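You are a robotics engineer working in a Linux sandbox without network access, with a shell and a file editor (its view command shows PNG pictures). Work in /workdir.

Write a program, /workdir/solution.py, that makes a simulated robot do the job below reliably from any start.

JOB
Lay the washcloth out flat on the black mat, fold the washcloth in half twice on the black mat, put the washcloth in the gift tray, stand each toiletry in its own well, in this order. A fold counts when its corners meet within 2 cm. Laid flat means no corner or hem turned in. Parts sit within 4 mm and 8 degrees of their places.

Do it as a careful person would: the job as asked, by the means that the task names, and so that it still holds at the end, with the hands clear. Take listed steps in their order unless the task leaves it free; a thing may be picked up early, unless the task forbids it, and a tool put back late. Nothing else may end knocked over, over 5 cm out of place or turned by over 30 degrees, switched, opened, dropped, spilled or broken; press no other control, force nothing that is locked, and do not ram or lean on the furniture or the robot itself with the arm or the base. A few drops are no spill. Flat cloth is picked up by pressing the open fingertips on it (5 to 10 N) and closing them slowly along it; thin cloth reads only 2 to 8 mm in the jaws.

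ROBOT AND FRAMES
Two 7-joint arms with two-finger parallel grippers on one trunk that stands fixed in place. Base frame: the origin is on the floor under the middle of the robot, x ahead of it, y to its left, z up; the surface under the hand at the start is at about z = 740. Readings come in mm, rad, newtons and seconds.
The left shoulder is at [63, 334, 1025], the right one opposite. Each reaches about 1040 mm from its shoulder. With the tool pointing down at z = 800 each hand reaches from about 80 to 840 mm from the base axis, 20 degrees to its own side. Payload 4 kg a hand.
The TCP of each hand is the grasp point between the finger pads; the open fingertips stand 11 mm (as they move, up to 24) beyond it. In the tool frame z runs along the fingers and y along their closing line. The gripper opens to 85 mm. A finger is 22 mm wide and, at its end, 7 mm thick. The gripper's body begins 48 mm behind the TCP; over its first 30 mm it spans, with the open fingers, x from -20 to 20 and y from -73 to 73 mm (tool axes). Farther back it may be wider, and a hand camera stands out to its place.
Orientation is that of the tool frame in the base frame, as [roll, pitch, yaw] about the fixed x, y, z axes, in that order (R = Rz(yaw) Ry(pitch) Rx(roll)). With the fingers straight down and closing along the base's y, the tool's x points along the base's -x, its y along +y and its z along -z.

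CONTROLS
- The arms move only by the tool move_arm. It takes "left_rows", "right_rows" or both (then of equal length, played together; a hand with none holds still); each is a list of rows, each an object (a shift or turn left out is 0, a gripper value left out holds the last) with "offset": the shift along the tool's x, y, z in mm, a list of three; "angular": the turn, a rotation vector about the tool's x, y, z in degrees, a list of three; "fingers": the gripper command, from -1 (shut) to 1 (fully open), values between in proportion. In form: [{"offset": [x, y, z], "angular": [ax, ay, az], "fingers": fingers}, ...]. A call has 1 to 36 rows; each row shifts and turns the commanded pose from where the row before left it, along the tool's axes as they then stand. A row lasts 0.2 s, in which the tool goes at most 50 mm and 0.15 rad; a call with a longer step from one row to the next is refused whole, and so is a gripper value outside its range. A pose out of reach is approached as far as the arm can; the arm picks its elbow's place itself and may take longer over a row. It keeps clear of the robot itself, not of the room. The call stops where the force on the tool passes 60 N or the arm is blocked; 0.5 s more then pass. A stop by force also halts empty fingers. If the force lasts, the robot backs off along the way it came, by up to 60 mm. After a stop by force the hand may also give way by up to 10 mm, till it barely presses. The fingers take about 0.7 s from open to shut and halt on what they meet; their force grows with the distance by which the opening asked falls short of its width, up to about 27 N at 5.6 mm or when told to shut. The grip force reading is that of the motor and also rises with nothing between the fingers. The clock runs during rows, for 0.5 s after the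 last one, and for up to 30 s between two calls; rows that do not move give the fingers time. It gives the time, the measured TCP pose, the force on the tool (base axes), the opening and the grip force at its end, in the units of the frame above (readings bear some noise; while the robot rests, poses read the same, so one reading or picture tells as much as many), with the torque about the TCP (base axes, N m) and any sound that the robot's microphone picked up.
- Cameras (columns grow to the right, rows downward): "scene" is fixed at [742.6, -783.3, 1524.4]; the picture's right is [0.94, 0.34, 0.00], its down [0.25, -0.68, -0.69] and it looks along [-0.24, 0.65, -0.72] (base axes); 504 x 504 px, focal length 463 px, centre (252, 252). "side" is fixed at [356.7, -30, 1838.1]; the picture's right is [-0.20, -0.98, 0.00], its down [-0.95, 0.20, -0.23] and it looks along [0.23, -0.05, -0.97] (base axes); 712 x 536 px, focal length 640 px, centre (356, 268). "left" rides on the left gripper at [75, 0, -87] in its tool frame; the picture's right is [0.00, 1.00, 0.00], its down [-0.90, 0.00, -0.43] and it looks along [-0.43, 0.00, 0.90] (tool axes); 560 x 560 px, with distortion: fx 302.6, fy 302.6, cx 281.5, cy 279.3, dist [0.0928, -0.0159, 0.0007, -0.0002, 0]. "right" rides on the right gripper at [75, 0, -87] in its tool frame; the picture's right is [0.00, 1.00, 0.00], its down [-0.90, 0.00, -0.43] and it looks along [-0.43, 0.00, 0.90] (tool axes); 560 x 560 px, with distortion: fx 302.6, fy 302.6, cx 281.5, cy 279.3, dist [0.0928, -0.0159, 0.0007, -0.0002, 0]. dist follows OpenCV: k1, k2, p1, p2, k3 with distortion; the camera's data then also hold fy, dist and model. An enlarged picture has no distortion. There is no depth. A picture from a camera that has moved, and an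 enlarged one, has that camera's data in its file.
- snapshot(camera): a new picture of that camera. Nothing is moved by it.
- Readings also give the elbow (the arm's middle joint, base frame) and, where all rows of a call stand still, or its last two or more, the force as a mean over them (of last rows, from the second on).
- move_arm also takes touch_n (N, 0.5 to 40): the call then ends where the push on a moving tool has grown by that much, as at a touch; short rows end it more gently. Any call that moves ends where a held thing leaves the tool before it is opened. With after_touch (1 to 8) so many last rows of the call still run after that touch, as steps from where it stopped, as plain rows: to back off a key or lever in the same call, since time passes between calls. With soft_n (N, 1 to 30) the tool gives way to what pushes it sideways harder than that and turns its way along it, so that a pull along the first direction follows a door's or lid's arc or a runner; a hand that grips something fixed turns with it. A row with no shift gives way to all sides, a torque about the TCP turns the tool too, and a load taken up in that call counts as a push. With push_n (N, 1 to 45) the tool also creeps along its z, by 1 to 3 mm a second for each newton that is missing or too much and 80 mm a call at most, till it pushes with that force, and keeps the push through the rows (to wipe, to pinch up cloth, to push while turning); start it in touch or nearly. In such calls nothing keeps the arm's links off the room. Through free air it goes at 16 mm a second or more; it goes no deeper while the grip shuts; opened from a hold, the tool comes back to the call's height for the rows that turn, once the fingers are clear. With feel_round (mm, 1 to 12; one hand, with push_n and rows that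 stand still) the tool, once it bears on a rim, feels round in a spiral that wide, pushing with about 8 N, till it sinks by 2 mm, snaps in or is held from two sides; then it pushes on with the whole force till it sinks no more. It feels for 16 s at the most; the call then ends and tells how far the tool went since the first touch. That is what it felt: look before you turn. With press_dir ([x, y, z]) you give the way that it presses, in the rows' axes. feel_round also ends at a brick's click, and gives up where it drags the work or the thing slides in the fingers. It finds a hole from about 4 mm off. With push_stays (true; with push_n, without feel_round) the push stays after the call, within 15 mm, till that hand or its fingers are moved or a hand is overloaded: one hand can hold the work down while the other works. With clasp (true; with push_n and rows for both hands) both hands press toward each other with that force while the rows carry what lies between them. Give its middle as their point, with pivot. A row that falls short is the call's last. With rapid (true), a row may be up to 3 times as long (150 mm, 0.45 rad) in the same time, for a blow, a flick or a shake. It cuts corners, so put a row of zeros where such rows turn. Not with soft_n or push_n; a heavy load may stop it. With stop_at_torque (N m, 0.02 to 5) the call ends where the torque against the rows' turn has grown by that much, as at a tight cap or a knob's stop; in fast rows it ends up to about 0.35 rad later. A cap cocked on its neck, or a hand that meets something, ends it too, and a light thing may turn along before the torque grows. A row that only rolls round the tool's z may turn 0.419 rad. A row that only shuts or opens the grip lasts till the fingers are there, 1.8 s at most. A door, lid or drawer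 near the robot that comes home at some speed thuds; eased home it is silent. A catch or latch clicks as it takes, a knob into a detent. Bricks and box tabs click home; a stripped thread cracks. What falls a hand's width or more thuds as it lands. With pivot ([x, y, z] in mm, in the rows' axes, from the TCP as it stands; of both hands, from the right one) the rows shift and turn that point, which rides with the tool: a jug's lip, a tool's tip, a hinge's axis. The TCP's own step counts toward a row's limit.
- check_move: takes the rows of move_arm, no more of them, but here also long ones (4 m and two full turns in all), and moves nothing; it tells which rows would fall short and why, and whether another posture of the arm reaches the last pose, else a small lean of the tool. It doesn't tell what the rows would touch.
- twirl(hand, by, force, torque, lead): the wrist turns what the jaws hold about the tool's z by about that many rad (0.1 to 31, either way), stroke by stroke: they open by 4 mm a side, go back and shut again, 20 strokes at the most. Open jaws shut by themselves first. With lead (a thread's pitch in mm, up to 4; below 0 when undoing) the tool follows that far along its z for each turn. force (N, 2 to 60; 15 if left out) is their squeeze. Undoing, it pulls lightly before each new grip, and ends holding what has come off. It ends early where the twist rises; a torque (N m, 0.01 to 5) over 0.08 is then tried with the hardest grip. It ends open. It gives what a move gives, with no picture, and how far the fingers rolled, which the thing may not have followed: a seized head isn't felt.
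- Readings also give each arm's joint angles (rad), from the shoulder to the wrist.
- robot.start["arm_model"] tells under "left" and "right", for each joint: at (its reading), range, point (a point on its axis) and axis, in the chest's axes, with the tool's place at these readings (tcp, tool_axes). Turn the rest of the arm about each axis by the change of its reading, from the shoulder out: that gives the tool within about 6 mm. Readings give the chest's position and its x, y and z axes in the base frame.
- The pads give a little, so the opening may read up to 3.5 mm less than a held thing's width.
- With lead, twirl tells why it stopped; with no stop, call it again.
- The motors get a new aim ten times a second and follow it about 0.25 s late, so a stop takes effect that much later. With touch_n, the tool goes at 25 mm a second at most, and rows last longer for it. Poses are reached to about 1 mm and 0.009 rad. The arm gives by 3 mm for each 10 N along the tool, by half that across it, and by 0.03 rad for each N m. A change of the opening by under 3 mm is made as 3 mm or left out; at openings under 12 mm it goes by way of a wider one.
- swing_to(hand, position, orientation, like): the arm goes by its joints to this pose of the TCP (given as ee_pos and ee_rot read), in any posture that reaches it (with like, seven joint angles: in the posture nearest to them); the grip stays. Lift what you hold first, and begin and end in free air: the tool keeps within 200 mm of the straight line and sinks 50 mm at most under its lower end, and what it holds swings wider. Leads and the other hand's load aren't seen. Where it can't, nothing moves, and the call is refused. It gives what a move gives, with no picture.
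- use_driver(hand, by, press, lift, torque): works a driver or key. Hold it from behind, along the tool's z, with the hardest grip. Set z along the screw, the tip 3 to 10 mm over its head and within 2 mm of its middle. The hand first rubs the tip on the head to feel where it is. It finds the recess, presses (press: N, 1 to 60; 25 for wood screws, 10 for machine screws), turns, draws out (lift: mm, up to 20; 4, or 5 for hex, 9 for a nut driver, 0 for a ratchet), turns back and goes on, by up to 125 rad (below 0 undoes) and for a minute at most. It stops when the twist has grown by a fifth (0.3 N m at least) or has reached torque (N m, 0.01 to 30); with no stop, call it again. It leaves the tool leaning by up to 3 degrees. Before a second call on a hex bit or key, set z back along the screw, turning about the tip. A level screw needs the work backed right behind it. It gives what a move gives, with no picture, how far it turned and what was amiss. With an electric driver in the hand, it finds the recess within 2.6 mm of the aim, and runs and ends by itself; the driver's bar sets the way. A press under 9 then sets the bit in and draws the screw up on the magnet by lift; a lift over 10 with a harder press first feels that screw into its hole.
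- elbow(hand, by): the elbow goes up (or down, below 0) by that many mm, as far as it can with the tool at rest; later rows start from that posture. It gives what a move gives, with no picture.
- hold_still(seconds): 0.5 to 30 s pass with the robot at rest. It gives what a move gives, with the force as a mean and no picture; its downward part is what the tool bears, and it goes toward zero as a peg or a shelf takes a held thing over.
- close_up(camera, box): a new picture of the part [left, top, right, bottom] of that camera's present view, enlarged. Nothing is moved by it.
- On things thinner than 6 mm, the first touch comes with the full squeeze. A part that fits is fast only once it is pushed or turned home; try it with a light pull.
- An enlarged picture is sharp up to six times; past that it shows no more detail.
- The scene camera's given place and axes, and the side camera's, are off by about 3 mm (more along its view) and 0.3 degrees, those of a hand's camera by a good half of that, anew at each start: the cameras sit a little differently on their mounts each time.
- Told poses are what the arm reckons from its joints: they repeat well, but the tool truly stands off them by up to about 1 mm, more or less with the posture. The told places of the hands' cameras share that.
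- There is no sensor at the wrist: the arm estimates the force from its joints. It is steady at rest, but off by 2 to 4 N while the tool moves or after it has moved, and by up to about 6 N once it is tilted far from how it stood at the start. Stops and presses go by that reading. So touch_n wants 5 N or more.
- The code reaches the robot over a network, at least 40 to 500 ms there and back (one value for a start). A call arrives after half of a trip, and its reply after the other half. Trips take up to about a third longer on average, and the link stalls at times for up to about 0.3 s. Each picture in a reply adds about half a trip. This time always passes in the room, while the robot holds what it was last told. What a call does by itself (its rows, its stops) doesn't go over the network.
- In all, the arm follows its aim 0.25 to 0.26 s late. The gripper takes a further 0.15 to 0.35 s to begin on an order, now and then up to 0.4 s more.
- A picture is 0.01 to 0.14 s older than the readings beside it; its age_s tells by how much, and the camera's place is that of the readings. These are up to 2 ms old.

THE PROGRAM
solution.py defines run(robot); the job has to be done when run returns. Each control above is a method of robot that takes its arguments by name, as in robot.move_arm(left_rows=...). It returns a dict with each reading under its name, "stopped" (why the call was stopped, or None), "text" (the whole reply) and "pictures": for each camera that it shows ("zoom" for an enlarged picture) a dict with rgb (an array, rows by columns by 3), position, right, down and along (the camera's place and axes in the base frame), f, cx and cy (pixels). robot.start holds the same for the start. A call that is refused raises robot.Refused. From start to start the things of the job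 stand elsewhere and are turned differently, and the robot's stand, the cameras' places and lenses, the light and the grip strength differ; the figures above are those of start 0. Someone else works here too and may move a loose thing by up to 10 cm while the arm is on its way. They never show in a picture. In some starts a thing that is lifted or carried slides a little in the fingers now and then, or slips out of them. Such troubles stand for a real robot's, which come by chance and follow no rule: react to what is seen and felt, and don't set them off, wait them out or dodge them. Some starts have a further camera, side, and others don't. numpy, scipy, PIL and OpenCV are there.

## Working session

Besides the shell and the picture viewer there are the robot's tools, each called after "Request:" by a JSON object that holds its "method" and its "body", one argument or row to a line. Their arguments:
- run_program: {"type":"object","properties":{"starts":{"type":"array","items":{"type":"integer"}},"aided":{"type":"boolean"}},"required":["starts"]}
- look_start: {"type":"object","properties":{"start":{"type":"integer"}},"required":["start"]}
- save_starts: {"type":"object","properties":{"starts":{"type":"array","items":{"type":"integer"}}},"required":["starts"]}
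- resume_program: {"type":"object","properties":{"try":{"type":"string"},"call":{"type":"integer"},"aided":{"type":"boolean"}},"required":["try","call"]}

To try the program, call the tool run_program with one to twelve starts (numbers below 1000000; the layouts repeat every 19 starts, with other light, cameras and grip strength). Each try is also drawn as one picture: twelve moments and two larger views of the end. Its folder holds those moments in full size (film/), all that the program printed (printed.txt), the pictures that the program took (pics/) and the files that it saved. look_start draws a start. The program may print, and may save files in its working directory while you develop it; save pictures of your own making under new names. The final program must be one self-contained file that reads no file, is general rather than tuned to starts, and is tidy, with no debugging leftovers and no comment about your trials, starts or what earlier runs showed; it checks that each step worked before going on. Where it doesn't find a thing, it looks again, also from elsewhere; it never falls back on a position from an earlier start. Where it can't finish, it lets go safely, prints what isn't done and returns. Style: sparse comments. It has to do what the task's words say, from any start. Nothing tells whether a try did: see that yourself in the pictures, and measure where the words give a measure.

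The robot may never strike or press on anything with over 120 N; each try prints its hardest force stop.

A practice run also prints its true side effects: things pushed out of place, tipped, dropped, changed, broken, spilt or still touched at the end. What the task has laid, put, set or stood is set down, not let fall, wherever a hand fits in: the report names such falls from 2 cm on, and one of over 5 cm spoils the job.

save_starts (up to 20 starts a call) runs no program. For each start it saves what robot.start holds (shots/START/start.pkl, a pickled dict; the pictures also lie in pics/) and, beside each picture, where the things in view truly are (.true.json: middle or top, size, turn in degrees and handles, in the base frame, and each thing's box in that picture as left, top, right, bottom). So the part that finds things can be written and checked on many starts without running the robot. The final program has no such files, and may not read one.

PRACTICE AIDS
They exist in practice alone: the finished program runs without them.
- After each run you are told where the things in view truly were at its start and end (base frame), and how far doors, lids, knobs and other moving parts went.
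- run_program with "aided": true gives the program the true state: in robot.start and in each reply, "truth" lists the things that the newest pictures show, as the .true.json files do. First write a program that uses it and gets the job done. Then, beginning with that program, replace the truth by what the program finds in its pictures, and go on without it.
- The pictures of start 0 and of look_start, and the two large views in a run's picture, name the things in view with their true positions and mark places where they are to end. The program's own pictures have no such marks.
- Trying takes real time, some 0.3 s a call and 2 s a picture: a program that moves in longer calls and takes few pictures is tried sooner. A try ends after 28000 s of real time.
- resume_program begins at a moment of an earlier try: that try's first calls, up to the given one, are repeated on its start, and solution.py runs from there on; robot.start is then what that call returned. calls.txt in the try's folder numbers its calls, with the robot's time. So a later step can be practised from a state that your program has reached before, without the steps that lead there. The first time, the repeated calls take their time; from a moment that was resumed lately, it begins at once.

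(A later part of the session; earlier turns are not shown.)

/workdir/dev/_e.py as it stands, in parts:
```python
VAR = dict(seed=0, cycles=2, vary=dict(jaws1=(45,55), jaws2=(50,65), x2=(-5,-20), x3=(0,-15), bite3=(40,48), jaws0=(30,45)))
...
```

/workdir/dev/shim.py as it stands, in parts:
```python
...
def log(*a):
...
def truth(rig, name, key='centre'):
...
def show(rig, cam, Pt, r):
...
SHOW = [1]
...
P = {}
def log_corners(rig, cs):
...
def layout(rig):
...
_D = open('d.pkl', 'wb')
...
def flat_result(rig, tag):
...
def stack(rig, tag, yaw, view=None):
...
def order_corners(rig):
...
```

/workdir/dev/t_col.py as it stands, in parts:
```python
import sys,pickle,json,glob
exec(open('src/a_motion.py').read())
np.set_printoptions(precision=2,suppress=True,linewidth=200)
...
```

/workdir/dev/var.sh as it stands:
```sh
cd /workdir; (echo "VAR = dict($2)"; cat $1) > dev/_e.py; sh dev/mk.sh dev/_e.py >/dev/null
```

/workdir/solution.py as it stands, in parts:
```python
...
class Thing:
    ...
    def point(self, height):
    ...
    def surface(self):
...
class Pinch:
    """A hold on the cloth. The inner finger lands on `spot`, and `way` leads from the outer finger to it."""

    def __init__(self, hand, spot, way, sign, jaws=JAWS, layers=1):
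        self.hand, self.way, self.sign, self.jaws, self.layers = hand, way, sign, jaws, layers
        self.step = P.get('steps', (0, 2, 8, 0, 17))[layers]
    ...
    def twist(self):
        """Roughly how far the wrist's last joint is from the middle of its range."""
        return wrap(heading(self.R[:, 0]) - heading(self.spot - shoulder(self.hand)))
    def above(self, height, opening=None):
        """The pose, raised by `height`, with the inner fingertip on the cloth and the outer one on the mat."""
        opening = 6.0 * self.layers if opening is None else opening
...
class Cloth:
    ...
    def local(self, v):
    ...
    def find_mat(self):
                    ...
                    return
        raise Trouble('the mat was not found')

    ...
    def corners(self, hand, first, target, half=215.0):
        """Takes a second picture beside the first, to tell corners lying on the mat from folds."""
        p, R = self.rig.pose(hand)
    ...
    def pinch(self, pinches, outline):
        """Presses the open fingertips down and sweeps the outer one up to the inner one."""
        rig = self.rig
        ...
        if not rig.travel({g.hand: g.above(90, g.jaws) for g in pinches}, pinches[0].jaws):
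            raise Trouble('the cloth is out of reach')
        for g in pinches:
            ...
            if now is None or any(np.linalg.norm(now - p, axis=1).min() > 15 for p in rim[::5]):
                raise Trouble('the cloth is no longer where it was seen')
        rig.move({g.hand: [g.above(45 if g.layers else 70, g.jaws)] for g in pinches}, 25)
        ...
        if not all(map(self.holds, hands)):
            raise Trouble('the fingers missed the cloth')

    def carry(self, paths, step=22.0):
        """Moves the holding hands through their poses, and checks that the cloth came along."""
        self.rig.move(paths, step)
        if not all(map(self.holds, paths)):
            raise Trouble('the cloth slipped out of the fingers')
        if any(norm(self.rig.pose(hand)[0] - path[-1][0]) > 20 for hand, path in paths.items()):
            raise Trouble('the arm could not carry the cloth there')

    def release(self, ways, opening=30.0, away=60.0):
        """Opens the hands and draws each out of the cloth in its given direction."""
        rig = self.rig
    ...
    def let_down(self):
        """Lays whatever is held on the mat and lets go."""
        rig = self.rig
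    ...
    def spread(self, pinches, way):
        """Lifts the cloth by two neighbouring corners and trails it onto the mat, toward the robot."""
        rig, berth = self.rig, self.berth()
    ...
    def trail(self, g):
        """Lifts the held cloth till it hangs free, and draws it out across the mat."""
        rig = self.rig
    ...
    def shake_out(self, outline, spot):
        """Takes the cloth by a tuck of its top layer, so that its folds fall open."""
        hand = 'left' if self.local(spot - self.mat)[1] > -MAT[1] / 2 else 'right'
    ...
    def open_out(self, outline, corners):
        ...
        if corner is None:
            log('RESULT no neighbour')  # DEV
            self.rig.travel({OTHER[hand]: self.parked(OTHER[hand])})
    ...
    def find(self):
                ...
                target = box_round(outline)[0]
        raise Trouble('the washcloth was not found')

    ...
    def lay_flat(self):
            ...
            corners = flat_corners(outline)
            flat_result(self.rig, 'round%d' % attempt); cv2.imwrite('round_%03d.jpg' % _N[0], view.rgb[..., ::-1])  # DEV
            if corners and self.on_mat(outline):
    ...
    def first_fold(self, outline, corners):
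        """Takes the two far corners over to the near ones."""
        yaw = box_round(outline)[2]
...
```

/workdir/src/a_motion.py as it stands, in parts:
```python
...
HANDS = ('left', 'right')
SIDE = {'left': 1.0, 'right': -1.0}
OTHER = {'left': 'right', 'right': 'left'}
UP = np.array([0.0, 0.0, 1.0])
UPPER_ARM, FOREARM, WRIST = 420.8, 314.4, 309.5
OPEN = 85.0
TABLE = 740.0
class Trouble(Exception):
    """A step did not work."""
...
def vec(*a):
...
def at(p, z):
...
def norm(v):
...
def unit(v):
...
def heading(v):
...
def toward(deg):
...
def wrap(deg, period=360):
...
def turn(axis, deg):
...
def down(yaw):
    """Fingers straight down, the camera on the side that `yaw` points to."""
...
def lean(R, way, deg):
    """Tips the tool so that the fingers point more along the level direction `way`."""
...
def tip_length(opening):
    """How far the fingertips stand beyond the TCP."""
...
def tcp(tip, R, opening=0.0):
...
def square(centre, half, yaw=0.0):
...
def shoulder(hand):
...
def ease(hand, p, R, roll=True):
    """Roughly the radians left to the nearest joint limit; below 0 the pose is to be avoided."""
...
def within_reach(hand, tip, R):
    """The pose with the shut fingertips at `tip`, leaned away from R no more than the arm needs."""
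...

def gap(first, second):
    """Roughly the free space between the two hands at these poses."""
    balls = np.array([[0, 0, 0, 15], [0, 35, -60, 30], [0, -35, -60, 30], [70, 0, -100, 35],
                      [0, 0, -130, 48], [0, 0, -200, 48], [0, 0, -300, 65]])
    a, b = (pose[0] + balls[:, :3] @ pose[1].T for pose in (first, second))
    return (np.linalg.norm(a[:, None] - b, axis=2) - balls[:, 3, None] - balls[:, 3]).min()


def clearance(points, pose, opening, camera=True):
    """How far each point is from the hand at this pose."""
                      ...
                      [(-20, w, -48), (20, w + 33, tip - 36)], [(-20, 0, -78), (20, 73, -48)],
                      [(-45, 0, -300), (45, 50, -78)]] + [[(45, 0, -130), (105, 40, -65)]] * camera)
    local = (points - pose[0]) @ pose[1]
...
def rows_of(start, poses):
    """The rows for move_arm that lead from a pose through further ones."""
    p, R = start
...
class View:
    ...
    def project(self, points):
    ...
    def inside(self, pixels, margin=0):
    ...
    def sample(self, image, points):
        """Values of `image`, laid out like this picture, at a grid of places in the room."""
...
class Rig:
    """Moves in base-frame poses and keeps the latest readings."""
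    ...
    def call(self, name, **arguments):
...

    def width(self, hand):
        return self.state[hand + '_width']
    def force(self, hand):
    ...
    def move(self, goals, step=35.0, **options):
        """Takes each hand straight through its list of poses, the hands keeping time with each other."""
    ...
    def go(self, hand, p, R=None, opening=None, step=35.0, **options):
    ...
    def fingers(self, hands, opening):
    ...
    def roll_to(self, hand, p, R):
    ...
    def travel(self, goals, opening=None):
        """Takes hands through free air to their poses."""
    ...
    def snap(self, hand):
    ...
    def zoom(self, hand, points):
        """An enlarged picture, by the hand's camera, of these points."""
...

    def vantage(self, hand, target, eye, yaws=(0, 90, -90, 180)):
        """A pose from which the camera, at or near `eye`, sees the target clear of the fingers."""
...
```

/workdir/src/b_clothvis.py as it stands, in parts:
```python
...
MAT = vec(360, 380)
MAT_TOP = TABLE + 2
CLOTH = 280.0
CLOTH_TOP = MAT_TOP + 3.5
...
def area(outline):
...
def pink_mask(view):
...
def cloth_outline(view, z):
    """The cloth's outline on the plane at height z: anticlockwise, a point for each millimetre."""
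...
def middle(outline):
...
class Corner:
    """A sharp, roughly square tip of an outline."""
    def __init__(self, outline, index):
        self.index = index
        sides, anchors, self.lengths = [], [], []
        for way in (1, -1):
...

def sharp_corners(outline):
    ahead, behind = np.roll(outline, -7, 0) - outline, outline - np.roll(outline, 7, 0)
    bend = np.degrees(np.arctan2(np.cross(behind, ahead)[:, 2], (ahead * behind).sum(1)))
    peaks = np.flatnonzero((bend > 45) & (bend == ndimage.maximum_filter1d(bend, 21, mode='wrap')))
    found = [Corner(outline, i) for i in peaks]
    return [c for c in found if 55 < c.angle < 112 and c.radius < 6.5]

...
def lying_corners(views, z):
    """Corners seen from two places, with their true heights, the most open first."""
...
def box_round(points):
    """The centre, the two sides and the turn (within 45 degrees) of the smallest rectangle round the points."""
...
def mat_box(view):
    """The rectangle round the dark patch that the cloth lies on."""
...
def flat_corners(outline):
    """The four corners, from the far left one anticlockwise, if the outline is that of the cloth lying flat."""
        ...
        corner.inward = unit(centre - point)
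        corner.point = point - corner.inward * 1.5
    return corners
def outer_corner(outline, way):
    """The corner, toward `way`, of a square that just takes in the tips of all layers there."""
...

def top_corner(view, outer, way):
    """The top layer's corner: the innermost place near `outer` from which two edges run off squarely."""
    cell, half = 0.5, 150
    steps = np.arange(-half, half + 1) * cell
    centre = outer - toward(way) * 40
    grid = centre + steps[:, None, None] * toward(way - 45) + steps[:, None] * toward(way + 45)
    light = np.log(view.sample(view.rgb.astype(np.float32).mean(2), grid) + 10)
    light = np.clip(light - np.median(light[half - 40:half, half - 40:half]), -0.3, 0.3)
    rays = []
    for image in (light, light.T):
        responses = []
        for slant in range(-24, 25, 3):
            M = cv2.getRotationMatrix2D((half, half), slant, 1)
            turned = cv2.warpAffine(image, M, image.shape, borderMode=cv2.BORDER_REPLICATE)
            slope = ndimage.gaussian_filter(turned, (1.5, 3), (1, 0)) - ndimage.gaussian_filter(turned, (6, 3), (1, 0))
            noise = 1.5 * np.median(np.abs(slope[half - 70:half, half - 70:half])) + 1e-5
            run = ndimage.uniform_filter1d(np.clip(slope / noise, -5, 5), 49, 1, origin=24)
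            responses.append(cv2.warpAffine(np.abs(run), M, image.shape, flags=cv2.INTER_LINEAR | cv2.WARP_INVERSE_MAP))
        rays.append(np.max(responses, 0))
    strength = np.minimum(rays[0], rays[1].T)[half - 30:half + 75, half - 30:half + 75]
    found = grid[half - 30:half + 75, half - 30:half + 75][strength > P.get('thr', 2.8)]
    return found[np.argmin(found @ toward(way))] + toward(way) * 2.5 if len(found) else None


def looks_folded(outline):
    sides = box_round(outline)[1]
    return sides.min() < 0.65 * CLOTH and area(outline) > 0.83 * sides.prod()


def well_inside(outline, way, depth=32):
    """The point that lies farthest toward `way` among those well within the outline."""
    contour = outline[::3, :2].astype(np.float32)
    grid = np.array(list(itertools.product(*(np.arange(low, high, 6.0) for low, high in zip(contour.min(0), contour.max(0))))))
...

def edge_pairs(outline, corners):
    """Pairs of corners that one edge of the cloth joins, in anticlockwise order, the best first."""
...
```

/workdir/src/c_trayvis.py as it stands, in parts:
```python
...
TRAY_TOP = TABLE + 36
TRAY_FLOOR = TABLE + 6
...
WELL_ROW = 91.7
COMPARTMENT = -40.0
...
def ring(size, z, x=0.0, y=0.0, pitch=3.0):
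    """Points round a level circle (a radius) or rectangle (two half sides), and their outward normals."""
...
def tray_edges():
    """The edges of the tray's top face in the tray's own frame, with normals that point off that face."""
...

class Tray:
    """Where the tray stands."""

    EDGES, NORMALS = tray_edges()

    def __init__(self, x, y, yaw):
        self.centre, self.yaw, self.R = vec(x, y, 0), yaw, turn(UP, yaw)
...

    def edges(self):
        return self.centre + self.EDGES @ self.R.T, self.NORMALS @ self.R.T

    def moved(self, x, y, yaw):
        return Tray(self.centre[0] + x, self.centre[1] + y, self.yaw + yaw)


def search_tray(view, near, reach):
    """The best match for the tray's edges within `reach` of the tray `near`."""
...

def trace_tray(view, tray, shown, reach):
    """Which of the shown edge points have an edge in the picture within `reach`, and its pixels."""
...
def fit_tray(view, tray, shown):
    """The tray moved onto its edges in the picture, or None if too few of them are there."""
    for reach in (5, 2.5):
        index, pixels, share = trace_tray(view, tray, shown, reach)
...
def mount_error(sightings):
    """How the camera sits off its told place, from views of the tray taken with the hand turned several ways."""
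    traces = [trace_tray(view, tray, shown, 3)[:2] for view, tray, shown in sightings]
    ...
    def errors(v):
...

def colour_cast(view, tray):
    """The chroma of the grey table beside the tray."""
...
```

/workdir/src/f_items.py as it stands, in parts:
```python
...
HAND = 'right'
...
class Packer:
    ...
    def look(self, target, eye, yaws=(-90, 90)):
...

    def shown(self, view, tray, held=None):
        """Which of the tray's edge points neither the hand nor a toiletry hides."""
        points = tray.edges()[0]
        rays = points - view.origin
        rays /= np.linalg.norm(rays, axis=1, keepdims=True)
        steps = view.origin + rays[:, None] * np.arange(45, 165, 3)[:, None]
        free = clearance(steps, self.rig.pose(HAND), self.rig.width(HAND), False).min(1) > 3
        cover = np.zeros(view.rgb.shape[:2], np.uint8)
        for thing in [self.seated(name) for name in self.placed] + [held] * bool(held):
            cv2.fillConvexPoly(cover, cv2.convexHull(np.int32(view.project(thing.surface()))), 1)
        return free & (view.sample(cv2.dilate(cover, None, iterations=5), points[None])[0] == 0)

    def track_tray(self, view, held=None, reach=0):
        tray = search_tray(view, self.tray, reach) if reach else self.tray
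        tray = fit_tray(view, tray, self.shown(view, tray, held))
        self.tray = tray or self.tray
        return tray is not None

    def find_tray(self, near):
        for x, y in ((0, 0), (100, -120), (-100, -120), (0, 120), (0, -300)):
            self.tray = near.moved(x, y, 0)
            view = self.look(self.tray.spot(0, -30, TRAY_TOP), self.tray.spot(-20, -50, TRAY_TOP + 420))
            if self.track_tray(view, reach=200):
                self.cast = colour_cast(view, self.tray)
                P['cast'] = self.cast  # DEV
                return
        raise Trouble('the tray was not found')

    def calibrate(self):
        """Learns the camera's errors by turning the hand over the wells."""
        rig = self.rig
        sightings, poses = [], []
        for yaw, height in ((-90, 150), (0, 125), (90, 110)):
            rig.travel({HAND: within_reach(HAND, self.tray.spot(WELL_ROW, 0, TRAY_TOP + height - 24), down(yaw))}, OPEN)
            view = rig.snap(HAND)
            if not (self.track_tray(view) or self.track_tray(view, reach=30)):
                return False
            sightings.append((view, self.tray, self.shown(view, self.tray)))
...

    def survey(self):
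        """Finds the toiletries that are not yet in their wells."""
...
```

```bash
cd /workdir && python3 - <<'EOF'
p='src/b_clothvis.py'; s=open(p).read()
a=s.index("def top_corner("); b=s.index("def looks_folded(")
s=s[:a]+'''def top_corner(view, outer, way):
    """The top layer's corner: the innermost place near `outer` from which two edges run off squarely."""
    half = 150
    steps = np.arange(-half, half + 1) / 2
    grid = outer - toward(way) * 40 + steps[:, None, None] * toward(way - 45) + steps[:, None] * toward(way + 45)
    light = np.log(view.sample(view.rgb.astype(np.float32).mean(2), grid) + 10)
    light = np.clip(light - np.median(light[half - 40:half, half - 40:half]), -0.4, 0.4)

    def edges(image):
        slope = ndimage.gaussian_filter(image, (1.5, 3), (1, 0)) - ndimage.gaussian_filter(image, (6, 3), (1, 0))
        return slope / (1.5 * np.median(np.abs(slope[half - 70:half, half - 70:half])) + 1e-5)

    def rays(image, slant):
        M = cv2.getRotationMatrix2D((half, half), slant, 1)
        turned = cv2.warpAffine(image, M, image.shape, borderMode=cv2.BORDER_REPLICATE)
        run = ndimage.uniform_filter1d(np.clip(edges(turned), -5, 5), 49, 1, origin=24)
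        return cv2.warpAffine(np.abs(run), M, image.shape, flags=cv2.INTER_LINEAR | cv2.WARP_INVERSE_MAP)

    def crest(image, i, j):
        profile = np.abs(edges(image)[i - 1:i + 24, j - 8:j + 1].mean(1))
        peaks = (profile == ndimage.maximum_filter1d(profile, 9)) & (profile > max(3, 0.4 * profile.max()))
        return i - 1 + np.argmax(peaks) if peaks.any() else i + 4

    first, second = (np.max([rays(image, slant) for slant in range(-24, 25, 3)], 0) for image in (light, light.T))
    found = half - 30 + np.argwhere(np.minimum(first, second.T)[half - 30:half + 75, half - 30:half + 75] > P.get('thr', 3.1))
    if not len(found):
        return None
    i, j = found[np.argmin(found.sum(1))]
    return grid[crest(light, i, j) + 2, crest(light.T, j, i) + 2]


'''+s[b:]
a=s.index("def edge_pairs(")
s=s[:a]+'''def blunt_corners(outline, known):
    """The outline's other tips: folds, and corners that are crumpled or lie on each other."""
    found = []
    for index in bends(outline, 22, 40):
        tip = Corner(outline, index)
        tip.point = outline[index]
        tip.inward = unit(outline[index - 60] + outline[(index + 60) % len(outline)] - 2 * tip.point)
        if all(norm(tip.point - corner.point) > 25 for corner in known):
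            found.append(tip)
    return found


def side_pairs(outline, corners):
    """Pairs of corners that a straight side joins, with a merit: over 100 where it is a whole edge."""
    place = {c: np.argmin(np.linalg.norm(outline - c.point, axis=1)) for c in corners}
    pairs = []
    for a, b in itertools.permutations(corners, 2):
        run, chord = (place[b] - place[a]) % len(outline), b.point - a.point
        if (CLOTH - 50 < run < CLOTH + 40 and 185 < norm(chord) < CLOTH + 10 and min(a.score, b.score) > 42
                and min(a.sides[0] @ unit(chord), -b.sides[1] @ unit(chord)) > 0.5):
            pairs.append((100 + min(a.score, b.score) + 0.2 * norm(chord) - 0.3 * abs(run - CLOTH), a, b))
        elif 175 < norm(chord) < CLOTH + 30 and run < 1.12 * norm(chord):
            pairs.append((0.5 * (a.score + b.score) - 0.2 * abs(run - CLOTH + 10), a, b))
    return sorted(pairs, key=lambda pair: -pair[0])
'''
s=s.replace('''def sharp_corners(outline):
    ahead, behind = np.roll(outline, -7, 0) - outline, outline - np.roll(outline, 7, 0)
    bend = np.degrees(np.arctan2(np.cross(behind, ahead)[:, 2], (ahead * behind).sum(1)))
    peaks = np.flatnonzero((bend > 45) & (bend == ndimage.maximum_filter1d(bend, 21, mode='wrap')))
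    found = [Corner(outline, i) for i in peaks]
''','''def bends(outline, span, least):
    ahead, behind = np.roll(outline, -span, 0) - outline, outline - np.roll(outline, span, 0)
    bend = np.degrees(np.arctan2(np.cross(behind, ahead)[:, 2], (ahead * behind).sum(1)))
    return np.flatnonzero((bend > least) & (bend == ndimage.maximum_filter1d(bend, 3 * span, mode='wrap')))


def sharp_corners(outline):
    found = [Corner(outline, i) for i in bends(outline, 7, 45)]
''')
s=s.replace("        self.index = index\n","        self.score = 0.0\n")
s=s.replace("corner.point = point - corner.inward * 1.5","corner.point = point")
open(p,'w').write(s)

p='src/c_trayvis.py'; s=open(p).read()
s=s.replace('''class Tray:
    """Where the tray stands."""

    EDGES, NORMALS = tray_edges()

''','''class Site:
    """Where a thing with known edges is. The edges' normals point from their light side to the dark."""

    EDGES = NORMALS = None

''').replace('''        return Tray(self.centre[0] + x, self.centre[1] + y, self.yaw + yaw)
''','''        return type(self)(self.centre[0] + x, self.centre[1] + y, self.yaw + yaw)


class Tray(Site):
    EDGES, NORMALS = tray_edges()


class Mat(Site):
    EDGES, NORMALS = ring(MAT / 2, MAT_TOP, pitch=6) * vec(1, -1)[:, None, None]
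''').replace('''    def edges(self):
        return self.centre + self.EDGES''','''    def local(self, points):
        return (points - self.centre) @ self.R

    def edges(self):
        return self.centre + self.EDGES''')
a=s.index("def trace_tray("); b=s.index("def colour_cast(")
t=s[a:b].replace("trace_tray","trace_edges").replace("fit_tray","fit_site").replace("The tray moved","The site moved").replace("of the tray taken","of a site taken").replace("tray","site")
s=s[:a]+t+s[b:]
open(p,'w').write(s)

p='src/a_motion.py'; s=open(p).read()
s=s.replace('''    """Roughly the free space between the two hands at these poses."""
    balls = np.array([[0, 0, 0, 15], [0, 35, -60, 30], [0, -35, -60, 30], [70, 0, -100, 35],
                      [0, 0, -130, 48], [0, 0, -200, 48], [0, 0, -300, 65]])
    a, b = (pose[0] + balls[:, :3] @ pose[1].T for pose in (first, second))
    return (np.linalg.norm(a[:, None] - b, axis=2) - balls[:, 3, None] - balls[:, 3]).min()
''','''    """Roughly the free space between the two arms with the hands at these poses."""
    places = [(0, 0, 0), (0, 35, -60), (0, -35, -60), (70, 0, -100), (0, 0, -130), (0, 0, -200), (0, 0, -WRIST)]
    radii = vec(15, 30, 30, 35, 48, 48, 65, 60, 60, 60)
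    balls = []
    for hand, (p, R) in zip(HANDS, (left, right)):
        points = p + np.array(places) @ R.T
        elbow = (points[-1] + shoulder(hand)) / 2 + UP * 200
        balls.append(np.vstack([points, np.linspace(points[-1], elbow, 4)[1:]]))
    return (np.linalg.norm(balls[0][:, None] - balls[1], axis=2) - radii[:, None] - radii).min()
''').replace("def gap(first, second)","def gap(left, right)")
s=s.replace("[[(45, 0, -130), (105, 40, -65)]]","[[(45, 0, -128), (100, 50, -72)]]")
s=s.replace('''    def vantage(self''','''    def unhidden(self, hand, view, points):
        """Which of the points the hand's own fingers leave in sight."""
        rays = points - view.origin
        rays /= np.linalg.norm(rays, axis=1, keepdims=True)
        steps = view.origin + rays[:, None] * np.arange(45, 165, 3)[:, None]
        return clearance(steps, self.pose(hand), self.width(hand), False).min(1) > 3

    def calibrate(self, hand, poses, sight):
        """Learns the camera's errors; `sight` gives the site in a view and which of its edge points show."""
        sightings, reached = [], []
        for pose in poses:
            self.travel({hand: pose}, OPEN)
            view = self.snap(hand)
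            site, shown = sight(view)
            if site is None:
                return False
            sightings.append((view, site, shown))
            reached.append(self.pose(hand))
        on_mount = mount_error(sightings)
        if on_mount is None:
            return False
        offsets = np.concatenate([view.origin - p for (view, _, _), (p, _) in zip(sightings, reached)])
        in_room = np.linalg.lstsq(np.vstack([np.c_[R, np.eye(3, 2)] for _, R in reached]), offsets, rcond=None)[0][3:]
        log('INROOM', in_room)  # DEV
        self.errors[hand] = on_mount, at(in_room, 0)
        return True

    def vantage(self''')
open(p,'w').write(s)
EOF
cat > src/e_cloth.py <<'EOF'


# ---------------------------------------------------------------- handling the cloth

JAWS = 55.0
BITE = 49.0
SPAN = CLOTH - 46
SAFE_Z = TABLE + 170
FOLD_TOLERANCE = 20.0


class Pinch:
    """A hold on the cloth. The inner finger lands on `spot`, and `way` leads from the outer finger to it.

    With no layers given, both fingers land on the cloth, either side of the spot, and take a tuck of its top.
    """

    def __init__(self, hand, spot, way, sign, jaws=JAWS, layers=1):
        self.hand, self.way, self.sign, self.jaws, self.layers = hand, way, sign, jaws, layers
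        self.step, self.steepest = {0: (0, 0), 1: (2, 20), 2: (8, 20), 4: (P['step3'], P['tilt3'])}[layers]
        self.spot = at(spot, MAT_TOP + self.step + 1)
        leans = {deg: lean(self.tool(way), toward(way + 90), deg) for deg in range(-36, 37, 4)}
        eases = {}
        for deg, self.R in leans.items():
            eases[deg] = min(0.1, ease(hand, *self.above(0)), ease(hand, *self.above(90, jaws))) - abs(deg) / 300
        best = max(eases, key=eases.get)
        self.R, self.ease = leans[best], eases[best]
        self.mark, self.spot = self.spot, self.spot + toward(way + 90) * np.clip(best / 2.5, -7, 7)

    def tool(self, way):
        return down(way + 90 * self.sign)

    def twist(self):
        """Roughly how far the wrist's last joint is from the middle of its range."""
        return wrap(heading(self.R[:, 0]) - heading(self.spot - shoulder(self.hand)))

    def above(self, height, opening=None):
        """The pose, raised by `height`, with the inner fingertip on the cloth and the outer one on the mat."""
        opening = 6.0 * self.layers if opening is None else opening
        R = lean(self.R, toward(self.way), min(self.steepest, 57 * self.step / (opening + 7)))
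        back = self.sign * R[:, 1] * opening / 2 if self.layers else 0
        return tcp(self.spot + UP * height - back, R, opening), R

    def closing(self):
        openings = np.arange(self.jaws - 4, max(14, 5 * self.layers), -4)
        poses = [(*self.above(0, w), w) for w in openings] + [(*self.above(0, openings[-1] - 8), 0)] * 3
        return rows_of(self.above(0, self.jaws), poses)

    def pose(self, tip, way, slope=0.0, slope_way=0.0):
        return within_reach(self.hand, tip, lean(self.tool(way), toward(slope_way), slope))


def pinches_at(hand, spot, way, jaws=JAWS, layers=1):
    """The pinch with the hand either way round, the easier first."""
    both = [Pinch(hand, spot, way, sign, jaws, layers) for sign in (1, -1)]
    return sorted(both, key=lambda g: abs(g.twist()) / 3000 - g.ease)


def corner_pinches(hand, corner):
    return pinches_at(hand, corner.point + corner.inward * BITE, heading(corner.inward))


class Cloth:
    """Looks at the washcloth, takes hold of it and lays it out flat."""

    def __init__(self, rig):
        self.rig = rig
        self.mat = None

    def spot(self, x, y, z=0.0):
        return self.mat.spot(x, y, CLOTH_TOP + z)

    def berth(self, x, y, z):
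        """A spot relative to where on the mat the flat cloth is easiest to reach."""
        return self.spot(x + np.clip((630 - self.mat.centre[0]) / 3, -3, 15), y - 14, z)

    def on_mat(self, points, margin):
        return np.all(np.abs(self.mat.local(points)[..., :2]) < MAT / 2 - margin)

    def parked(self, hand):
        y = self.mat.centre[1]
        p = vec(470, max(y + 300, 420) if hand == 'left' else y - 380, TABLE + 230)
        yaw = max(range(-180, 180, 15), key=lambda a: min(0.1, ease(hand, p, down(a)))
                  - abs(self.rig.roll_to(hand, p, down(a))) / 50)
        return p, down(yaw)

    def park(self, hand):
        if norm(self.rig.pose(hand)[0] - self.parked(hand)[0]) > 15:
            self.rig.rise([hand], SAFE_Z)
            self.rig.travel({hand: self.parked(hand)}, OPEN)

    def find_mat(self):
        rig = self.rig
        rig.rise(HANDS, SAFE_Z)
        for x, y in ((510, 160), (450, 300), (600, 0), (450, -150)):
            self.mat = Mat(x, y, 0)
            for _ in range(3):
                rig.travel({'left': rig.vantage('left', self.spot(0, 0), self.spot(-40, 0, 555)),
                            'right': self.parked('right')}, OPEN)
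                box = mat_box(rig.snap('left'))
                log('MAT', box)  # DEV
                if box is None or box[1].min() < 150:
                    break
                self.mat = Mat(*box[0][:2], box[2])
                if np.abs(np.sort(box[1]) - MAT).max() < 14:
                    return self.calibrate()
        raise Trouble('the mat was not found')

    def calibrate(self):
        def sight(view):
            points = self.mat.edges()[0]
            shown, cloth = self.rig.unhidden('left', view, points), pink_mask(view)
            if cloth is not None:
                shown &= view.sample(cv2.dilate(np.uint8(cloth), None, iterations=6), points[None])[0] == 0
            mat = fit_site(view, self.mat, shown, 10)
            self.mat = mat or self.mat
            return mat, shown

        self.rig.calibrate('left', [self.rig.vantage('left', self.spot(0, 0), self.spot(0, 0, height), [self.mat.yaw + yaw])
                                    for yaw, height in ((90, 420), (0, 300), (-90, 420))], sight)

    def view(self, hand, target, half=215.0):
        """A picture from above of all within `half` of the target."""
        rig = self.rig
        eye = target + UP * max(250, 2.05 * half + 30)
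        goals = {hand: rig.vantage(hand, target, eye, self.mat.yaw + vec(0, 90, -90, 180))}
        if not self.holds(OTHER[hand]):
            goals[OTHER[hand]] = self.parked(OTHER[hand])
        rig.rise(goals, SAFE_Z)
        rig.travel(goals, OPEN)
        return rig.zoom(hand, square(target, half, self.mat.yaw))

    def find(self):
        """A hand that sees the whole cloth, its view, and the cloth's outline."""
        for hand, x, y in (('left', 0, 0), ('right', -40, -300), ('left', 0, 250), ('right', 0, -600)):
            target = self.spot(x, y)
            for _ in range(3):
                view = self.view(hand, target)
                outline = cloth_outline(view, CLOTH_TOP)
                if outline is None or area(outline) < 4000:
                    break
                if view.inside(view.project(outline), 4).all():
                    return hand, view, outline
                target = box_round(outline)[0]
        raise Trouble('the washcloth was not found')

    def corners(self, hand, first, target, half=215.0):
        """Takes a second picture beside the first, to tell corners lying on the mat from folds."""
        p, R = self.rig.pose(hand)
        swings = [turn(toward(angle + 90), 14) for angle in (0, 180, 90 * SIDE[hand])]
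        poses = [(target + swing @ (p - target), swing @ R) for swing in swings]
        self.rig.travel({hand: max(poses, key=lambda pose: min(0.1, ease(hand, *pose)) - pose[0][0] / 1e4)})
        found = lying_corners([first, self.rig.zoom(hand, square(target, half, self.mat.yaw))], CLOTH_TOP)
        log_corners(self.rig, found)  # DEV
        return [corner for corner in found if corner.score > 15]

    def holds(self, hand):
        return 1.0 < self.rig.width(hand) < 29

    def pinch(self, pinches, outline):
        """Presses the open fingertips down and sweeps the outer one up to the inner one."""
        rig = self.rig
        hands = [g.hand for g in pinches]
        if not rig.travel({g.hand: g.above(90, g.jaws) for g in pinches}, pinches[0].jaws):
            raise Trouble('the cloth is out of reach')
        for g in pinches:
            distances = np.linalg.norm((outline - g.spot + toward(g.way) * g.jaws * 0.9 * bool(g.layers))[:, :2], axis=1)
            edge = outline[np.argmin(distances)]
            view = rig.zoom(g.hand, square(edge, 60, g.way))
            now = cloth_outline(view, edge[2])
            if now is None or np.linalg.norm(now - edge, axis=1).min() > (12 if g.layers else 30):
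                raise Trouble('the cloth is no longer where it was seen')
        rig.move({g.hand: [g.above(45 if g.layers else 70, g.jaws)] for g in pinches}, 25)
        rig.move({g.hand: [g.above(5, g.jaws)] for g in pinches}, touch_n=6)
        for _ in range(4):
            rig.call('move_arm', **{hand + '_rows': [{}] * 4 for hand in hands}, push_n=7)
            if all(rig.force(hand)[2] > 3 for hand in hands):
                break
        rig.call('move_arm', **{g.hand + '_rows': g.closing() for g in pinches}, push_n=7)
        rig.move({hand: [(rig.pose(hand)[0] + UP * 14, rig.pose(hand)[1])] for hand in hands}, 7)
        if not all(map(self.holds, hands)):
            raise Trouble('the fingers missed the cloth')

    def carry(self, paths, step=15.0):
        """Moves the holding hands through their poses, and checks that the cloth came along."""
        self.rig.move(paths, step)
        if not all(map(self.holds, paths)):
            raise Trouble('the cloth slipped out of the fingers')
        if any(norm(self.rig.pose(hand)[0] - path[-1][0]) > 20 for hand, path in paths.items()):
            raise Trouble('the arm could not carry the cloth there')

    def release(self, ways, opening=30.0, away=60.0):
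        """Opens the hands and draws each out of the cloth in its given direction."""
        rig = self.rig
        rig.fingers(ways, opening)
        rig.move({hand: [within_reach(hand, rig.tip(hand) + toward(way) * away + UP * z, rig.pose(hand)[1]) for z in (2, 90)]
                  for hand, way in ways.items()}, 15)

    def let_down(self):
        """Lays whatever is held on the mat and lets go."""
        rig = self.rig
        held = list(filter(self.holds, HANDS))
        if held:
            x, y, z = self.mat.local(np.mean([rig.tip(hand) for hand in held], 0))
            shift = self.spot(*np.clip((x, y), -110, 110)) - self.spot(x, y)
            if z > TABLE + 50:
                rig.move({hand: [within_reach(hand, at(rig.tip(hand) + shift, level), rig.pose(hand)[1])
                                 for level in (max(z, TABLE + 80), TABLE + 50)] for hand in held}, 15)
        rig.fingers(HANDS, JAWS)
        rig.rise(HANDS, SAFE_Z)

    def edge_pose(self, g, hang_way, span, x, z, swing):
        """One hand's pose in holding an edge stretched across the mat; `swing` turns it toward the robot."""
        side = SIDE[g.hand]
        return g.pose(self.berth(x, side * span / 2, z), hang_way + 45 * side * swing,
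                      35, self.mat.yaw - side * (90 - 45 * swing))

    def pair(self, options, hanging=True):
        """The best of the options for both hands: its merit, the pinches, and their `way` once the cloth hangs."""
        best = []
        for pinches in itertools.product(*options):
            across = heading(pinches[0].spot - pinches[1].spot)
            body = sum(np.sin(np.radians(g.way - across)) * len(choices) ** 2 for g, choices in zip(pinches, options))
            way = self.mat.yaw + 180 * (body > 0)
            merit = (sum(g.ease - abs(self.rig.roll_to(g.hand, *g.above(0))) / 100 for g in pinches)
                     + min(0, gap(*(g.above(0, g.jaws) for g in pinches)) - 20) / 60)
            if hanging:
                merit += min(min(0.15, ease(g.hand, *self.edge_pose(g, way, SPAN, *place)))
                             for g in pinches for place in ((120, 200, 0), (-105, 0, 1)))
                merit -= sum(max(0, abs(g.twist() + wrap(way - g.way)) - 130) for g in pinches) / 30
            best.append((merit, pinches, way))
        log('PAIR', *[b[0] for b in best], gap(*(g.above(0, g.jaws) for g in max(best, key=lambda b: b[0])[1])))  # DEV
        return max(best, key=lambda choice: choice[0])

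    def spread(self, pinches, way, span):
        """Lifts the cloth by two neighbouring corners and trails it onto the mat, toward the robot."""
        tips = [self.rig.tip(g.hand) for g in pinches]
        centre, across = (tips[0] + tips[1]) / 2, tips[0] - tips[1]
        top = self.berth(60, 0, CLOTH + 10)
        paths = {}
        for g in pinches:
            side, path = SIDE[g.hand], []
            for s, rise in ((0, 0.5), (0.25, 0.8), (0.5, 1), (0.75, 1)):
                angle = heading(across) + s * wrap(self.mat.yaw + 90 - heading(across))
                reach = min(span, norm(across) * (1 - rise) + span * rise) / 2
                tip = at(centre + (top - centre) * s, CLOTH_TOP + (CLOTH + 10) * rise) + toward(angle) * side * reach
                path.append(g.pose(tip, g.way + s * wrap(way - g.way), 35 * s, angle + 90 + 90 * side))
            paths[g.hand] = path + [self.edge_pose(g, way, span, *place) for place in (
                (60, CLOTH + 10, 0), (175, CLOTH - 15, 0), (150, 220, 0), (20, 115, 0.4), (-77, 22, 1), (-105, 10, 1))]
        self.carry({hand: path[:6] for hand, path in paths.items()}, 30)
        self.carry({hand: path[6:] for hand, path in paths.items()}, 22)
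        self.release({hand: self.mat.yaw + 135 * SIDE[hand] for hand in HANDS})

    def trail(self, g):
        """Lifts the held cloth till it hangs free, and draws it out across the mat."""
        rig, hand = self.rig, g.hand
        way = 225 if hand == 'left' else 45
        self.carry({hand: [within_reach(hand, at(rig.tip(hand), TABLE + 410), rig.pose(hand)[1])]}, 20)
        R = max((g.tool(self.mat.yaw + way + a) for a in (0, 180)), key=lambda R: R[:, 0] @ (self.spot(0, 0) - shoulder(hand)))
        poses = [within_reach(hand, self.spot(*toward(way)[:2] * along, z), R) for along, z in ((-130, 400), (-130, 300), (160, 25))]
        rig.travel({hand: poses[0]})
        self.carry({hand: poses[1:]}, 22)
        self.release({hand: self.mat.yaw + way}, JAWS, 30)

    def shake_out(self, outline, spot):
        """Takes the cloth by a tuck of its top layer, so that its folds fall open."""
        hand = 'left' if self.mat.local(spot)[1] > -MAT[1] / 2 else 'right'
        g = pinches_at(hand, spot, heading(middle(outline) - spot) + 90, 45, 0)[0]
        self.park(OTHER[hand])
        self.pinch([g], outline)
        self.trail(g)

    def draw_out(self, outline, corner):
        """Draws one corner out of the heap, and spreads the cloth if the next corner shows at the end of its edge."""
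        hand = 'left' if corner.inward[1] < 0 else 'right'
        other, g = OTHER[hand], corner_pinches(hand, corner)[0]
        self.park(other)
        self.pinch([g], outline)
        g.spot = self.spot(*np.clip(self.mat.local(g.spot - corner.inward * 135)[:2], (-230, -270), (180, 230)))
        self.carry({hand: [g.pose(g.mark + UP * 60, g.way), g.pose(g.spot + UP * 70, g.way)]}, 22)
        target = g.spot + corner.inward * 210
        view = self.view(other, target, 170)
        for second in self.corners(other, view, target, 170):
            if (195 < norm(second.point - g.spot) < CLOTH and second.score > 30 and max(second.lengths) > 150
                    and second.sides[np.argmax(second.lengths)] @ unit(g.spot - second.point) > 0.9):
                merit, pinches, way = self.pair([[g] if h == hand else corner_pinches(h, second) for h in HANDS])
                if merit > -0.5:
                    self.pinch([pinches[HANDS.index(other)]], cloth_outline(view, CLOTH_TOP))
                    return self.spread(pinches, way, SPAN)
        log('RESULT no neighbour')  # DEV
        self.park(other)
        self.trail(g)

    def open_out(self, hand, view, outline, attempt):
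        """Does the most promising of the moves that open the cloth further."""
        if self.on_mat(middle(outline), 40) and not looks_folded(outline):
            corners = self.corners(hand, view, box_round(outline)[0])
            plans = []
            for worth, *ends in side_pairs(outline, corners + blunt_corners(outline, corners))[:5]:
                ends.sort(key=lambda c: -c.point[1])
                merit, pinches, way = self.pair([corner_pinches(h, c) for h, c in zip(HANDS, ends)])
                span = SPAN if worth > 100 else min(SPAN, norm(pinches[0].mark - pinches[1].mark) + 20)
                if merit > -0.5 and (worth > 100 or attempt % 4 or not corners):
                    plans.append((worth + 60 * merit, pinches, way, span))
            if plans:
                _, pinches, way, span = max(plans, key=lambda plan: plan[0])
                log('RESULT plan %d span %d' % (_, span))  # DEV
                self.pinch(pinches, outline)
                return self.spread(pinches, way, span)
            if corners:
                return self.draw_out(outline, corners[0])
        self.shake_out(outline, well_inside(outline, self.mat.yaw + 135 + 100 * (attempt // 2)))

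    def stroke(self, strokes, height):
        """Draws the cloth along under the shut fingertips; `strokes` gives each hand's spot and shift."""
        rig, paths = self.rig, {}
        for hand, (spot, shift) in strokes.items():
            tip = at(spot, height)
            R = max((down(self.mat.yaw + a) for a in range(0, 360, 90)),
                    key=lambda R: 9 * min(0, ease(hand, *within_reach(hand, tip, R))) - abs(rig.roll_to(hand, tip, R)))
            paths[hand] = [within_reach(hand, tip + move, R) for move in (UP * 70, UP * 15, 0, shift, shift, shift + UP * 12)]
        if rig.travel({hand: path[0] for hand, path in paths.items()}, 0):
            rig.move({hand: path[1:2] for hand, path in paths.items()}, 20)
            rig.move({hand: path[2:] for hand, path in paths.items()}, 4, touch_n=14)
        rig.rise(strokes, SAFE_Z)

    def lay_flat(self):
        """Returns the outline and the corners of the cloth once it lies flat on the mat."""
        for attempt in range(14):
            hand, view, outline = self.find()
            corners = flat_corners(outline)
            flat_result(self.rig, 'round%d' % attempt); cv2.imwrite('round_%03d.jpg' % _N[0], view.rgb[..., ::-1])  # DEV
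            if corners and self.on_mat(outline, 1):
                yaw = box_round(outline)[2]
                self.stroke({h: (c.point + c.inward * 23, toward(yaw + 122 * SIDE[h]) * 22)
                             for h, c in zip(HANDS, corners[1:3])}, MAT_TOP + 2)
                hand, view, outline = self.find()
                corners = flat_corners(outline)
                flat_result(self.rig, 'smooth')  # DEV
                if corners and self.on_mat(outline, -5):
                    return outline, corners
            try:
                self.open_out(hand, view, outline, attempt)
            except Trouble as trouble:
                log('TROUBLE', trouble)  # DEV
                self.let_down()
        raise Trouble('the washcloth could not be laid flat')


class Folder(Cloth):
    """Folds the flat washcloth twice and puts it in the tray."""

    # The second fold pushes the inner sheet out to the left at one end; leading it a little evens that out.
    LEADS = (5.0, 13.0)

    def outline(self, hand, target, half):
        outline = cloth_outline(self.view(hand, target, half), target[2])
        if outline is None or not looks_folded(outline):
            raise Trouble('the washcloth does not lie neatly folded')
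        return outline

    def layers(self, hand, near, way):
        """Looks down on stacked corners; gives the top one, and the corner of a square round them all."""
        view = self.view(hand, near - toward(way) * 15, 85)
        outline = cloth_outline(view, near[2] - 3)
        if outline is None:
            raise Trouble('the cloth is no longer where it was seen')
        outer = at(outer_corner(outline, way), near[2])
        top = top_corner(view, outer, way)
        log_layers(self.rig, view, top, outer, way)  # DEV
        return outer if top is None else top, outer

    def first_fold(self, outline, corners):
        """Takes the two far corners over to the near ones."""
        yaw = box_round(outline)[2]
        ahead, left = toward(yaw), toward(yaw + 90)
        options = []
        for hand, corner in zip(HANDS, corners[::3]):
            spot = corner.point - ahead * BITE - left * SIDE[hand] * 24
            slants = [pinches_at(hand, spot, yaw + 180 + slant) for slant in (0, -8, 8, -16, 16, -24, 24)]
            options.append(max(slants, key=lambda both: min(both[0].ease, -0.05)))
        pinches = self.pair(options, False)[1]
        self.pinch(pinches, outline)
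        paths = {}
        for g, corner, lead in zip(pinches, corners[1:3], self.LEADS):
            span = at(corner.point + ahead * P['inset'] + left * (lead - SIDE[g.hand] * 24) - g.mark, 0)
            paths[g.hand] = [g.pose(g.spot + span * s + UP * z, g.way, slope, yaw) for s, z, slope in (
                (0.12, 42, -8), (0.3, 72, -8), (0.5, 85, 0), (0.7, 74, 10), (0.88, 48, 25), (1, 16, 35))]
        self.carry(paths)
        self.release({hand: yaw + 180 for hand in HANDS})

    def true_up(self, bottom, way, lead):
        """Strokes a top corner of the doubled cloth onto the one below it, and returns both."""
        bottom, axes = at(bottom, MAT_TOP + 15), np.array([toward(way - 45), toward(way + 45)])
        for strokes in range(4):
            top, outer = self.layers('left', bottom, way)
            beyond = axes @ (outer - bottom)
            bottom = bottom + np.where(axes @ (outer - top) > 4, beyond, np.minimum(beyond, 0)) @ axes
            miss = bottom + lead - top
            if not P['fine'] < norm(miss) < 45 or strokes == 3:
                break
            self.stroke({'left': (top - toward(way) * 28, miss + unit(miss))}, MAT_TOP + P['h1'])
        if norm(top - bottom) > FOLD_TOLERANCE:
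            raise Trouble('the corners of the first fold do not meet')
        return bottom, top

    def second_fold(self, left_end, right_end):
        """Takes the right end of the doubled cloth over to its left end, given its lower corners."""
        left = unit(left_end - right_end)
        way = heading(left)
        outline = self.outline('left', at((left_end + right_end) / 2 + toward(way - 90) * CLOTH / 4, MAT_TOP + 10), 180)
        stack(self.rig, 'f1', way - 90)  # DEV
        edge = outline[np.argmin(np.linalg.norm(outline - right_end - toward(way - 90) * (70 + P['x2']), axis=1))]
        g = pinches_at('left', edge + left * (P['jaws2'] - 8), way, P['jaws2'], 2)[0]
        self.pinch([g], outline)
        span = left * ((left_end + right_end - 2 * g.mark) @ left + P['over2']) + toward(way - 90) * P['dx2']
        self.carry({'left': [g.pose(g.spot + span * s + UP * z, way, slope, way + 180) for s, z, slope in (
            (0.12, 38, -20), (0.3, 62, -10), (0.5, 74, 0), (0.7, 68, 15), (0.88, 48, 28), (1, 22, 35))]})
        self.release({'left': way}, 40, 75)

    def fold(self):
        """Lays the cloth flat and folds it twice; returns its outline and how far apart its corners lie."""
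        outline, corners = self.lay_flat()
        order_corners(self.rig)  # DEV
        yaw = heading(corners[1].point - corners[2].point) - 90
        self.first_fold(outline, corners)
        stack(self.rig, 'f1raw', yaw)  # DEV
        (first, second), (fourth, third) = (
            self.true_up(corner.point, yaw + way, toward(yaw + 90) * lead)
            for corner, way, lead in zip(corners[1:3], (135, 225), self.LEADS))
        self.second_fold(first, fourth)
        top, outer = self.layers('left', at(first, MAT_TOP + 23), yaw + 135)
        third = top + toward(yaw + 90) * ((outer - top) @ toward(yaw + 90)) + toward(yaw) * ((third - fourth) @ toward(yaw))
        spread = max(norm((a - b)[:2]) for a, b in itertools.combinations((first, second, third, top), 2))
        stack(self.rig, 'f2 seen %d' % spread, yaw)  # DEV
        return self.outline('left', at(first + toward(yaw - 45) * 100, MAT_TOP + 14), 120), spread

    def put_in(self, outline, packer):
        """Takes the folded cloth by its last crease and trails it over the rim into the tray."""
        rig = self.rig
        centre, sides, yaw = box_round(outline)
        back = sides[1] / 2 - P['bite3']
        self.park('left')
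        packer.find_tray(packer.tray)
        g = pinches_at('right', centre - toward(yaw + 90) * back + toward(yaw) * P['x3'], yaw + 90, P['bite3'] + 12, 4)[0]
        self.pinch([g], outline)
        stack(self.rig, 'pinched', yaw)  # DEV

        def over(y, z):
            tray = packer.tray
            return g.pose(tray.spot(COMPARTMENT + P['x3'], y - back, TRAY_FLOOR + z), tray.yaw + 90, P['tilt3'] + 5 * (y > 20), tray.yaw + 90)

        self.carry({'right': [g.pose(g.spot + toward(g.way) * y + UP * z, g.way, P['tilt3'], g.way) for y, z in ((-5, 35), (-30, 55))]
                    + [over(190, 70), over(100, 66)]}, 12)
        log('RESULT tracked', packer.follow_tray(rig.snap('right')))
        self.carry({'right': [over(40, 58), over(5, 42), over(0, 26)]}, 10)
        rig.fingers(['right'], 36)
        rig.go('right', rig.pose('right')[0] + UP * 50 - packer.tray.R[:, 1] * 12, step=8)

    def settle(self, packer):
        """Checks that the cloth lies in its compartment, and returns how far apart its corners lie."""
        view = self.view('right', packer.tray.spot(COMPARTMENT / 2, 0, TRAY_TOP), 160)
        packer.follow_tray(view)
        outline = cloth_outline(view, TRAY_FLOOR + 14)
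        if outline is None or not looks_folded(outline) or np.any(
                np.abs(packer.tray.local(outline)[:, :2] - (COMPARTMENT, 0)) > (90, 99)):
            raise Trouble('the washcloth does not lie folded in the tray')
        way = box_round(outline)[2] + 135
        outer = at(outer_corner(outline, way), TRAY_FLOOR + 22)
        for strokes in range(3):
            top, outer = self.layers('right', outer, way)
            stack(self.rig, 'in seen %d' % norm(outer - top), way - 135)  # DEV
            if norm(outer - top) < P['settle'] or strokes == 2:
                return norm(outer - top)
            self.stroke({'right': (top - toward(way) * 32, 0.7 * (outer - top))}, TRAY_FLOOR + P['h3'])
EOF
python3 - <<'EOF'
p='/workdir/src/c_trayvis.py'; s=open(p).read()
s=s.replace("def fit_site(view, site, shown):","def fit_site(view, site, shown, off=5):").replace("for reach in (5, 2.5):","for reach in (off, 2.5):")
s=s.replace("    sites = ","    sites = ")
open(p,'w').write(s)
p='/workdir/src/a_motion.py'; s=open(p).read()
s=s.replace('''    def width(self, hand):''','''    def tip(self, hand):
        p, R = self.pose(hand)
        return p + tip_length(0) * R[:, 2]

    def width(self, hand):''')
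open(p,'w').write(s)
p='/workdir/src/f_items.py'; s=open(p).read()
a=s.index("    def shown("); b=s.index("    def survey(")
s=s[:a]+'''    def shown(self, view, tray, held=None):
        """Which of the tray's edge points are hidden by neither the hand, the cloth nor a toiletry."""
        points, cloth = tray.edges()[0], pink_mask(view)
        cover = np.zeros(view.rgb.shape[:2], np.uint8) if cloth is None else np.uint8(cloth)
        for thing in [self.seated(name) for name in self.placed] + [held] * bool(held):
            cv2.fillConvexPoly(cover, cv2.convexHull(np.int32(view.project(thing.surface()))), 1)
        return (self.rig.unhidden(HAND, view, points)
                & (view.sample(cv2.dilate(cover, None, iterations=5), points[None])[0] == 0))

    def track_tray(self, view, held=None, reach=0):
        tray = search_tray(view, self.tray, reach) if reach else self.tray
        tray = fit_site(view, tray, self.shown(view, tray, held))
        self.tray = tray or self.tray
        return tray is not None

    def follow_tray(self, view, held=None):
        return self.track_tray(view, held) or self.track_tray(view, held, 130)

    def find_tray(self, near):
        for x, y in ((0, 0), (100, -120), (-100, -120), (0, 120), (0, -300)):
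            self.tray = near.moved(x, y, 0)
            view = self.look(self.tray.spot(0, -30, TRAY_TOP), self.tray.spot(-20, -50, TRAY_TOP + 420))
            if self.track_tray(view, reach=200):
                self.cast = colour_cast(view, self.tray)
                P['cast'] = self.cast  # DEV
                return
        raise Trouble('the tray was not found')

    def calibrate(self):
        """Learns the camera's errors by turning the hand over the wells."""
        def sight(view):
            return (self.tray, self.shown(view, self.tray)) if self.follow_tray(view) else (None, None)

        return self.rig.calibrate(HAND, [within_reach(HAND, self.tray.spot(WELL_ROW, 0, TRAY_TOP + height), down(yaw))
                                         for yaw, height in ((-90, 126), (0, 101), (90, 86))], sight)

'''+s[b:]
open(p,'w').write(s)
EOF
cat >> dev/shim.py <<'EOF'
def log_layers(rig, view, top, outer, way):
    if not truth(rig, 'washcloth') or 'order' not in P: log('LAYERS', top, outer); return
    C = corners(rig)[P['order']]; k = 2 if wrap(way) < 0 else 1 if norm(C[0] - C[3]) > 150 else 3
    A = np.array([toward(way - 45), toward(way + 45)]); near = C[np.linalg.norm(C - C[k], axis=1) < 80]
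    log('LAYERS', k, 'top err', None if top is None else A @ (top - C[k]), 'outer err', A @ outer - (near @ A.T).max(0))
    pickle.dump(dict(kind='layers', n=_N[0], view=view.__dict__, c=C[k], outer=outer, way=way), _D); _D.flush()
EOF
cat > dev/e15.py <<'EOF'
P.update(inset=53, fine=4, h1=9, jaws2=60, x2=-10, over2=17, dx2=0, bite3=44, x3=0, step3=17, tilt3=20, settle=15, h3=17)
def run(robot):
    rig = Rig(robot); cl = Folder(rig); pk = Packer(rig); L = layout(rig); rng = np.random.default_rng(L + VAR['seed']); SHOW[0] = VAR.get('show', 0)
    cl.find_mat(); cl.park('left'); pk.find_tray(Tray(*cl.spot(-25, -320)[:2], cl.mat.yaw)); pk.calibrate()
    for cycle in range(VAR['cycles']):
        pick = {k: v[rng.integers(len(v))] for k, v in VAR['vary'].items()}; P.update(pick); log('PARAM', str(pick))
        try:
            outline, spread = cl.fold(); cl.put_in(outline, pk); cl.settle(pk)
        except Trouble as t:
            log('TROUBLE', t); cl.let_down()
            if 'laid flat' in str(t) or 'not found' in str(t): break
        if _N[0] > VAR.get('calls', 300): break
EOF
sh dev/var.sh dev/e15.py "seed=1, cycles=2, vary=dict(step3=(12,17), tilt3=(8,20), x3=(0,-20), h3=(16,18))"; python3 -m pyflakes solution.py 2>&1 | head; python3 -c "import solution"; cd dev; python3 t_top.py 021 3.1
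```

```text
python3.13: No module named pyflakes
3.1  f1[0,-1] f1[0,-1] f2[1,1] in[-1,2] f1[0,-2] f1[1,-2] f2[2,1] in[-1,2] f1[0,3] f1[0,-3] f2[2,4] in[0,5] f1[-1,2] f1[2,0] f2[3,4] in[-2,1] f1[-2,0] f1[0,1] f2[0,0] in[0,-1] f1[-2,1] f1[2,1] f2[6,0] in[1,0] f1[6,0] f1[2,-1] f2[6,5] in[-2,2] f1[1,1] f1[1,3] f2[1,2] in[3,4] f1[-1,3] f1[2,11] f2[2,4] in[5,5] f1[-2,2] f1[2,2] f2[9,2] in[1,3] f1[-1,2] f1[1,1] f2[14,4] in[1,0] f1[-1,1] f1[2,2] f2[2,2] in[-2,-1] f1[-1,4] f1[4,2] f2[3,3] in[2,1] 8 12.347183227539062
```

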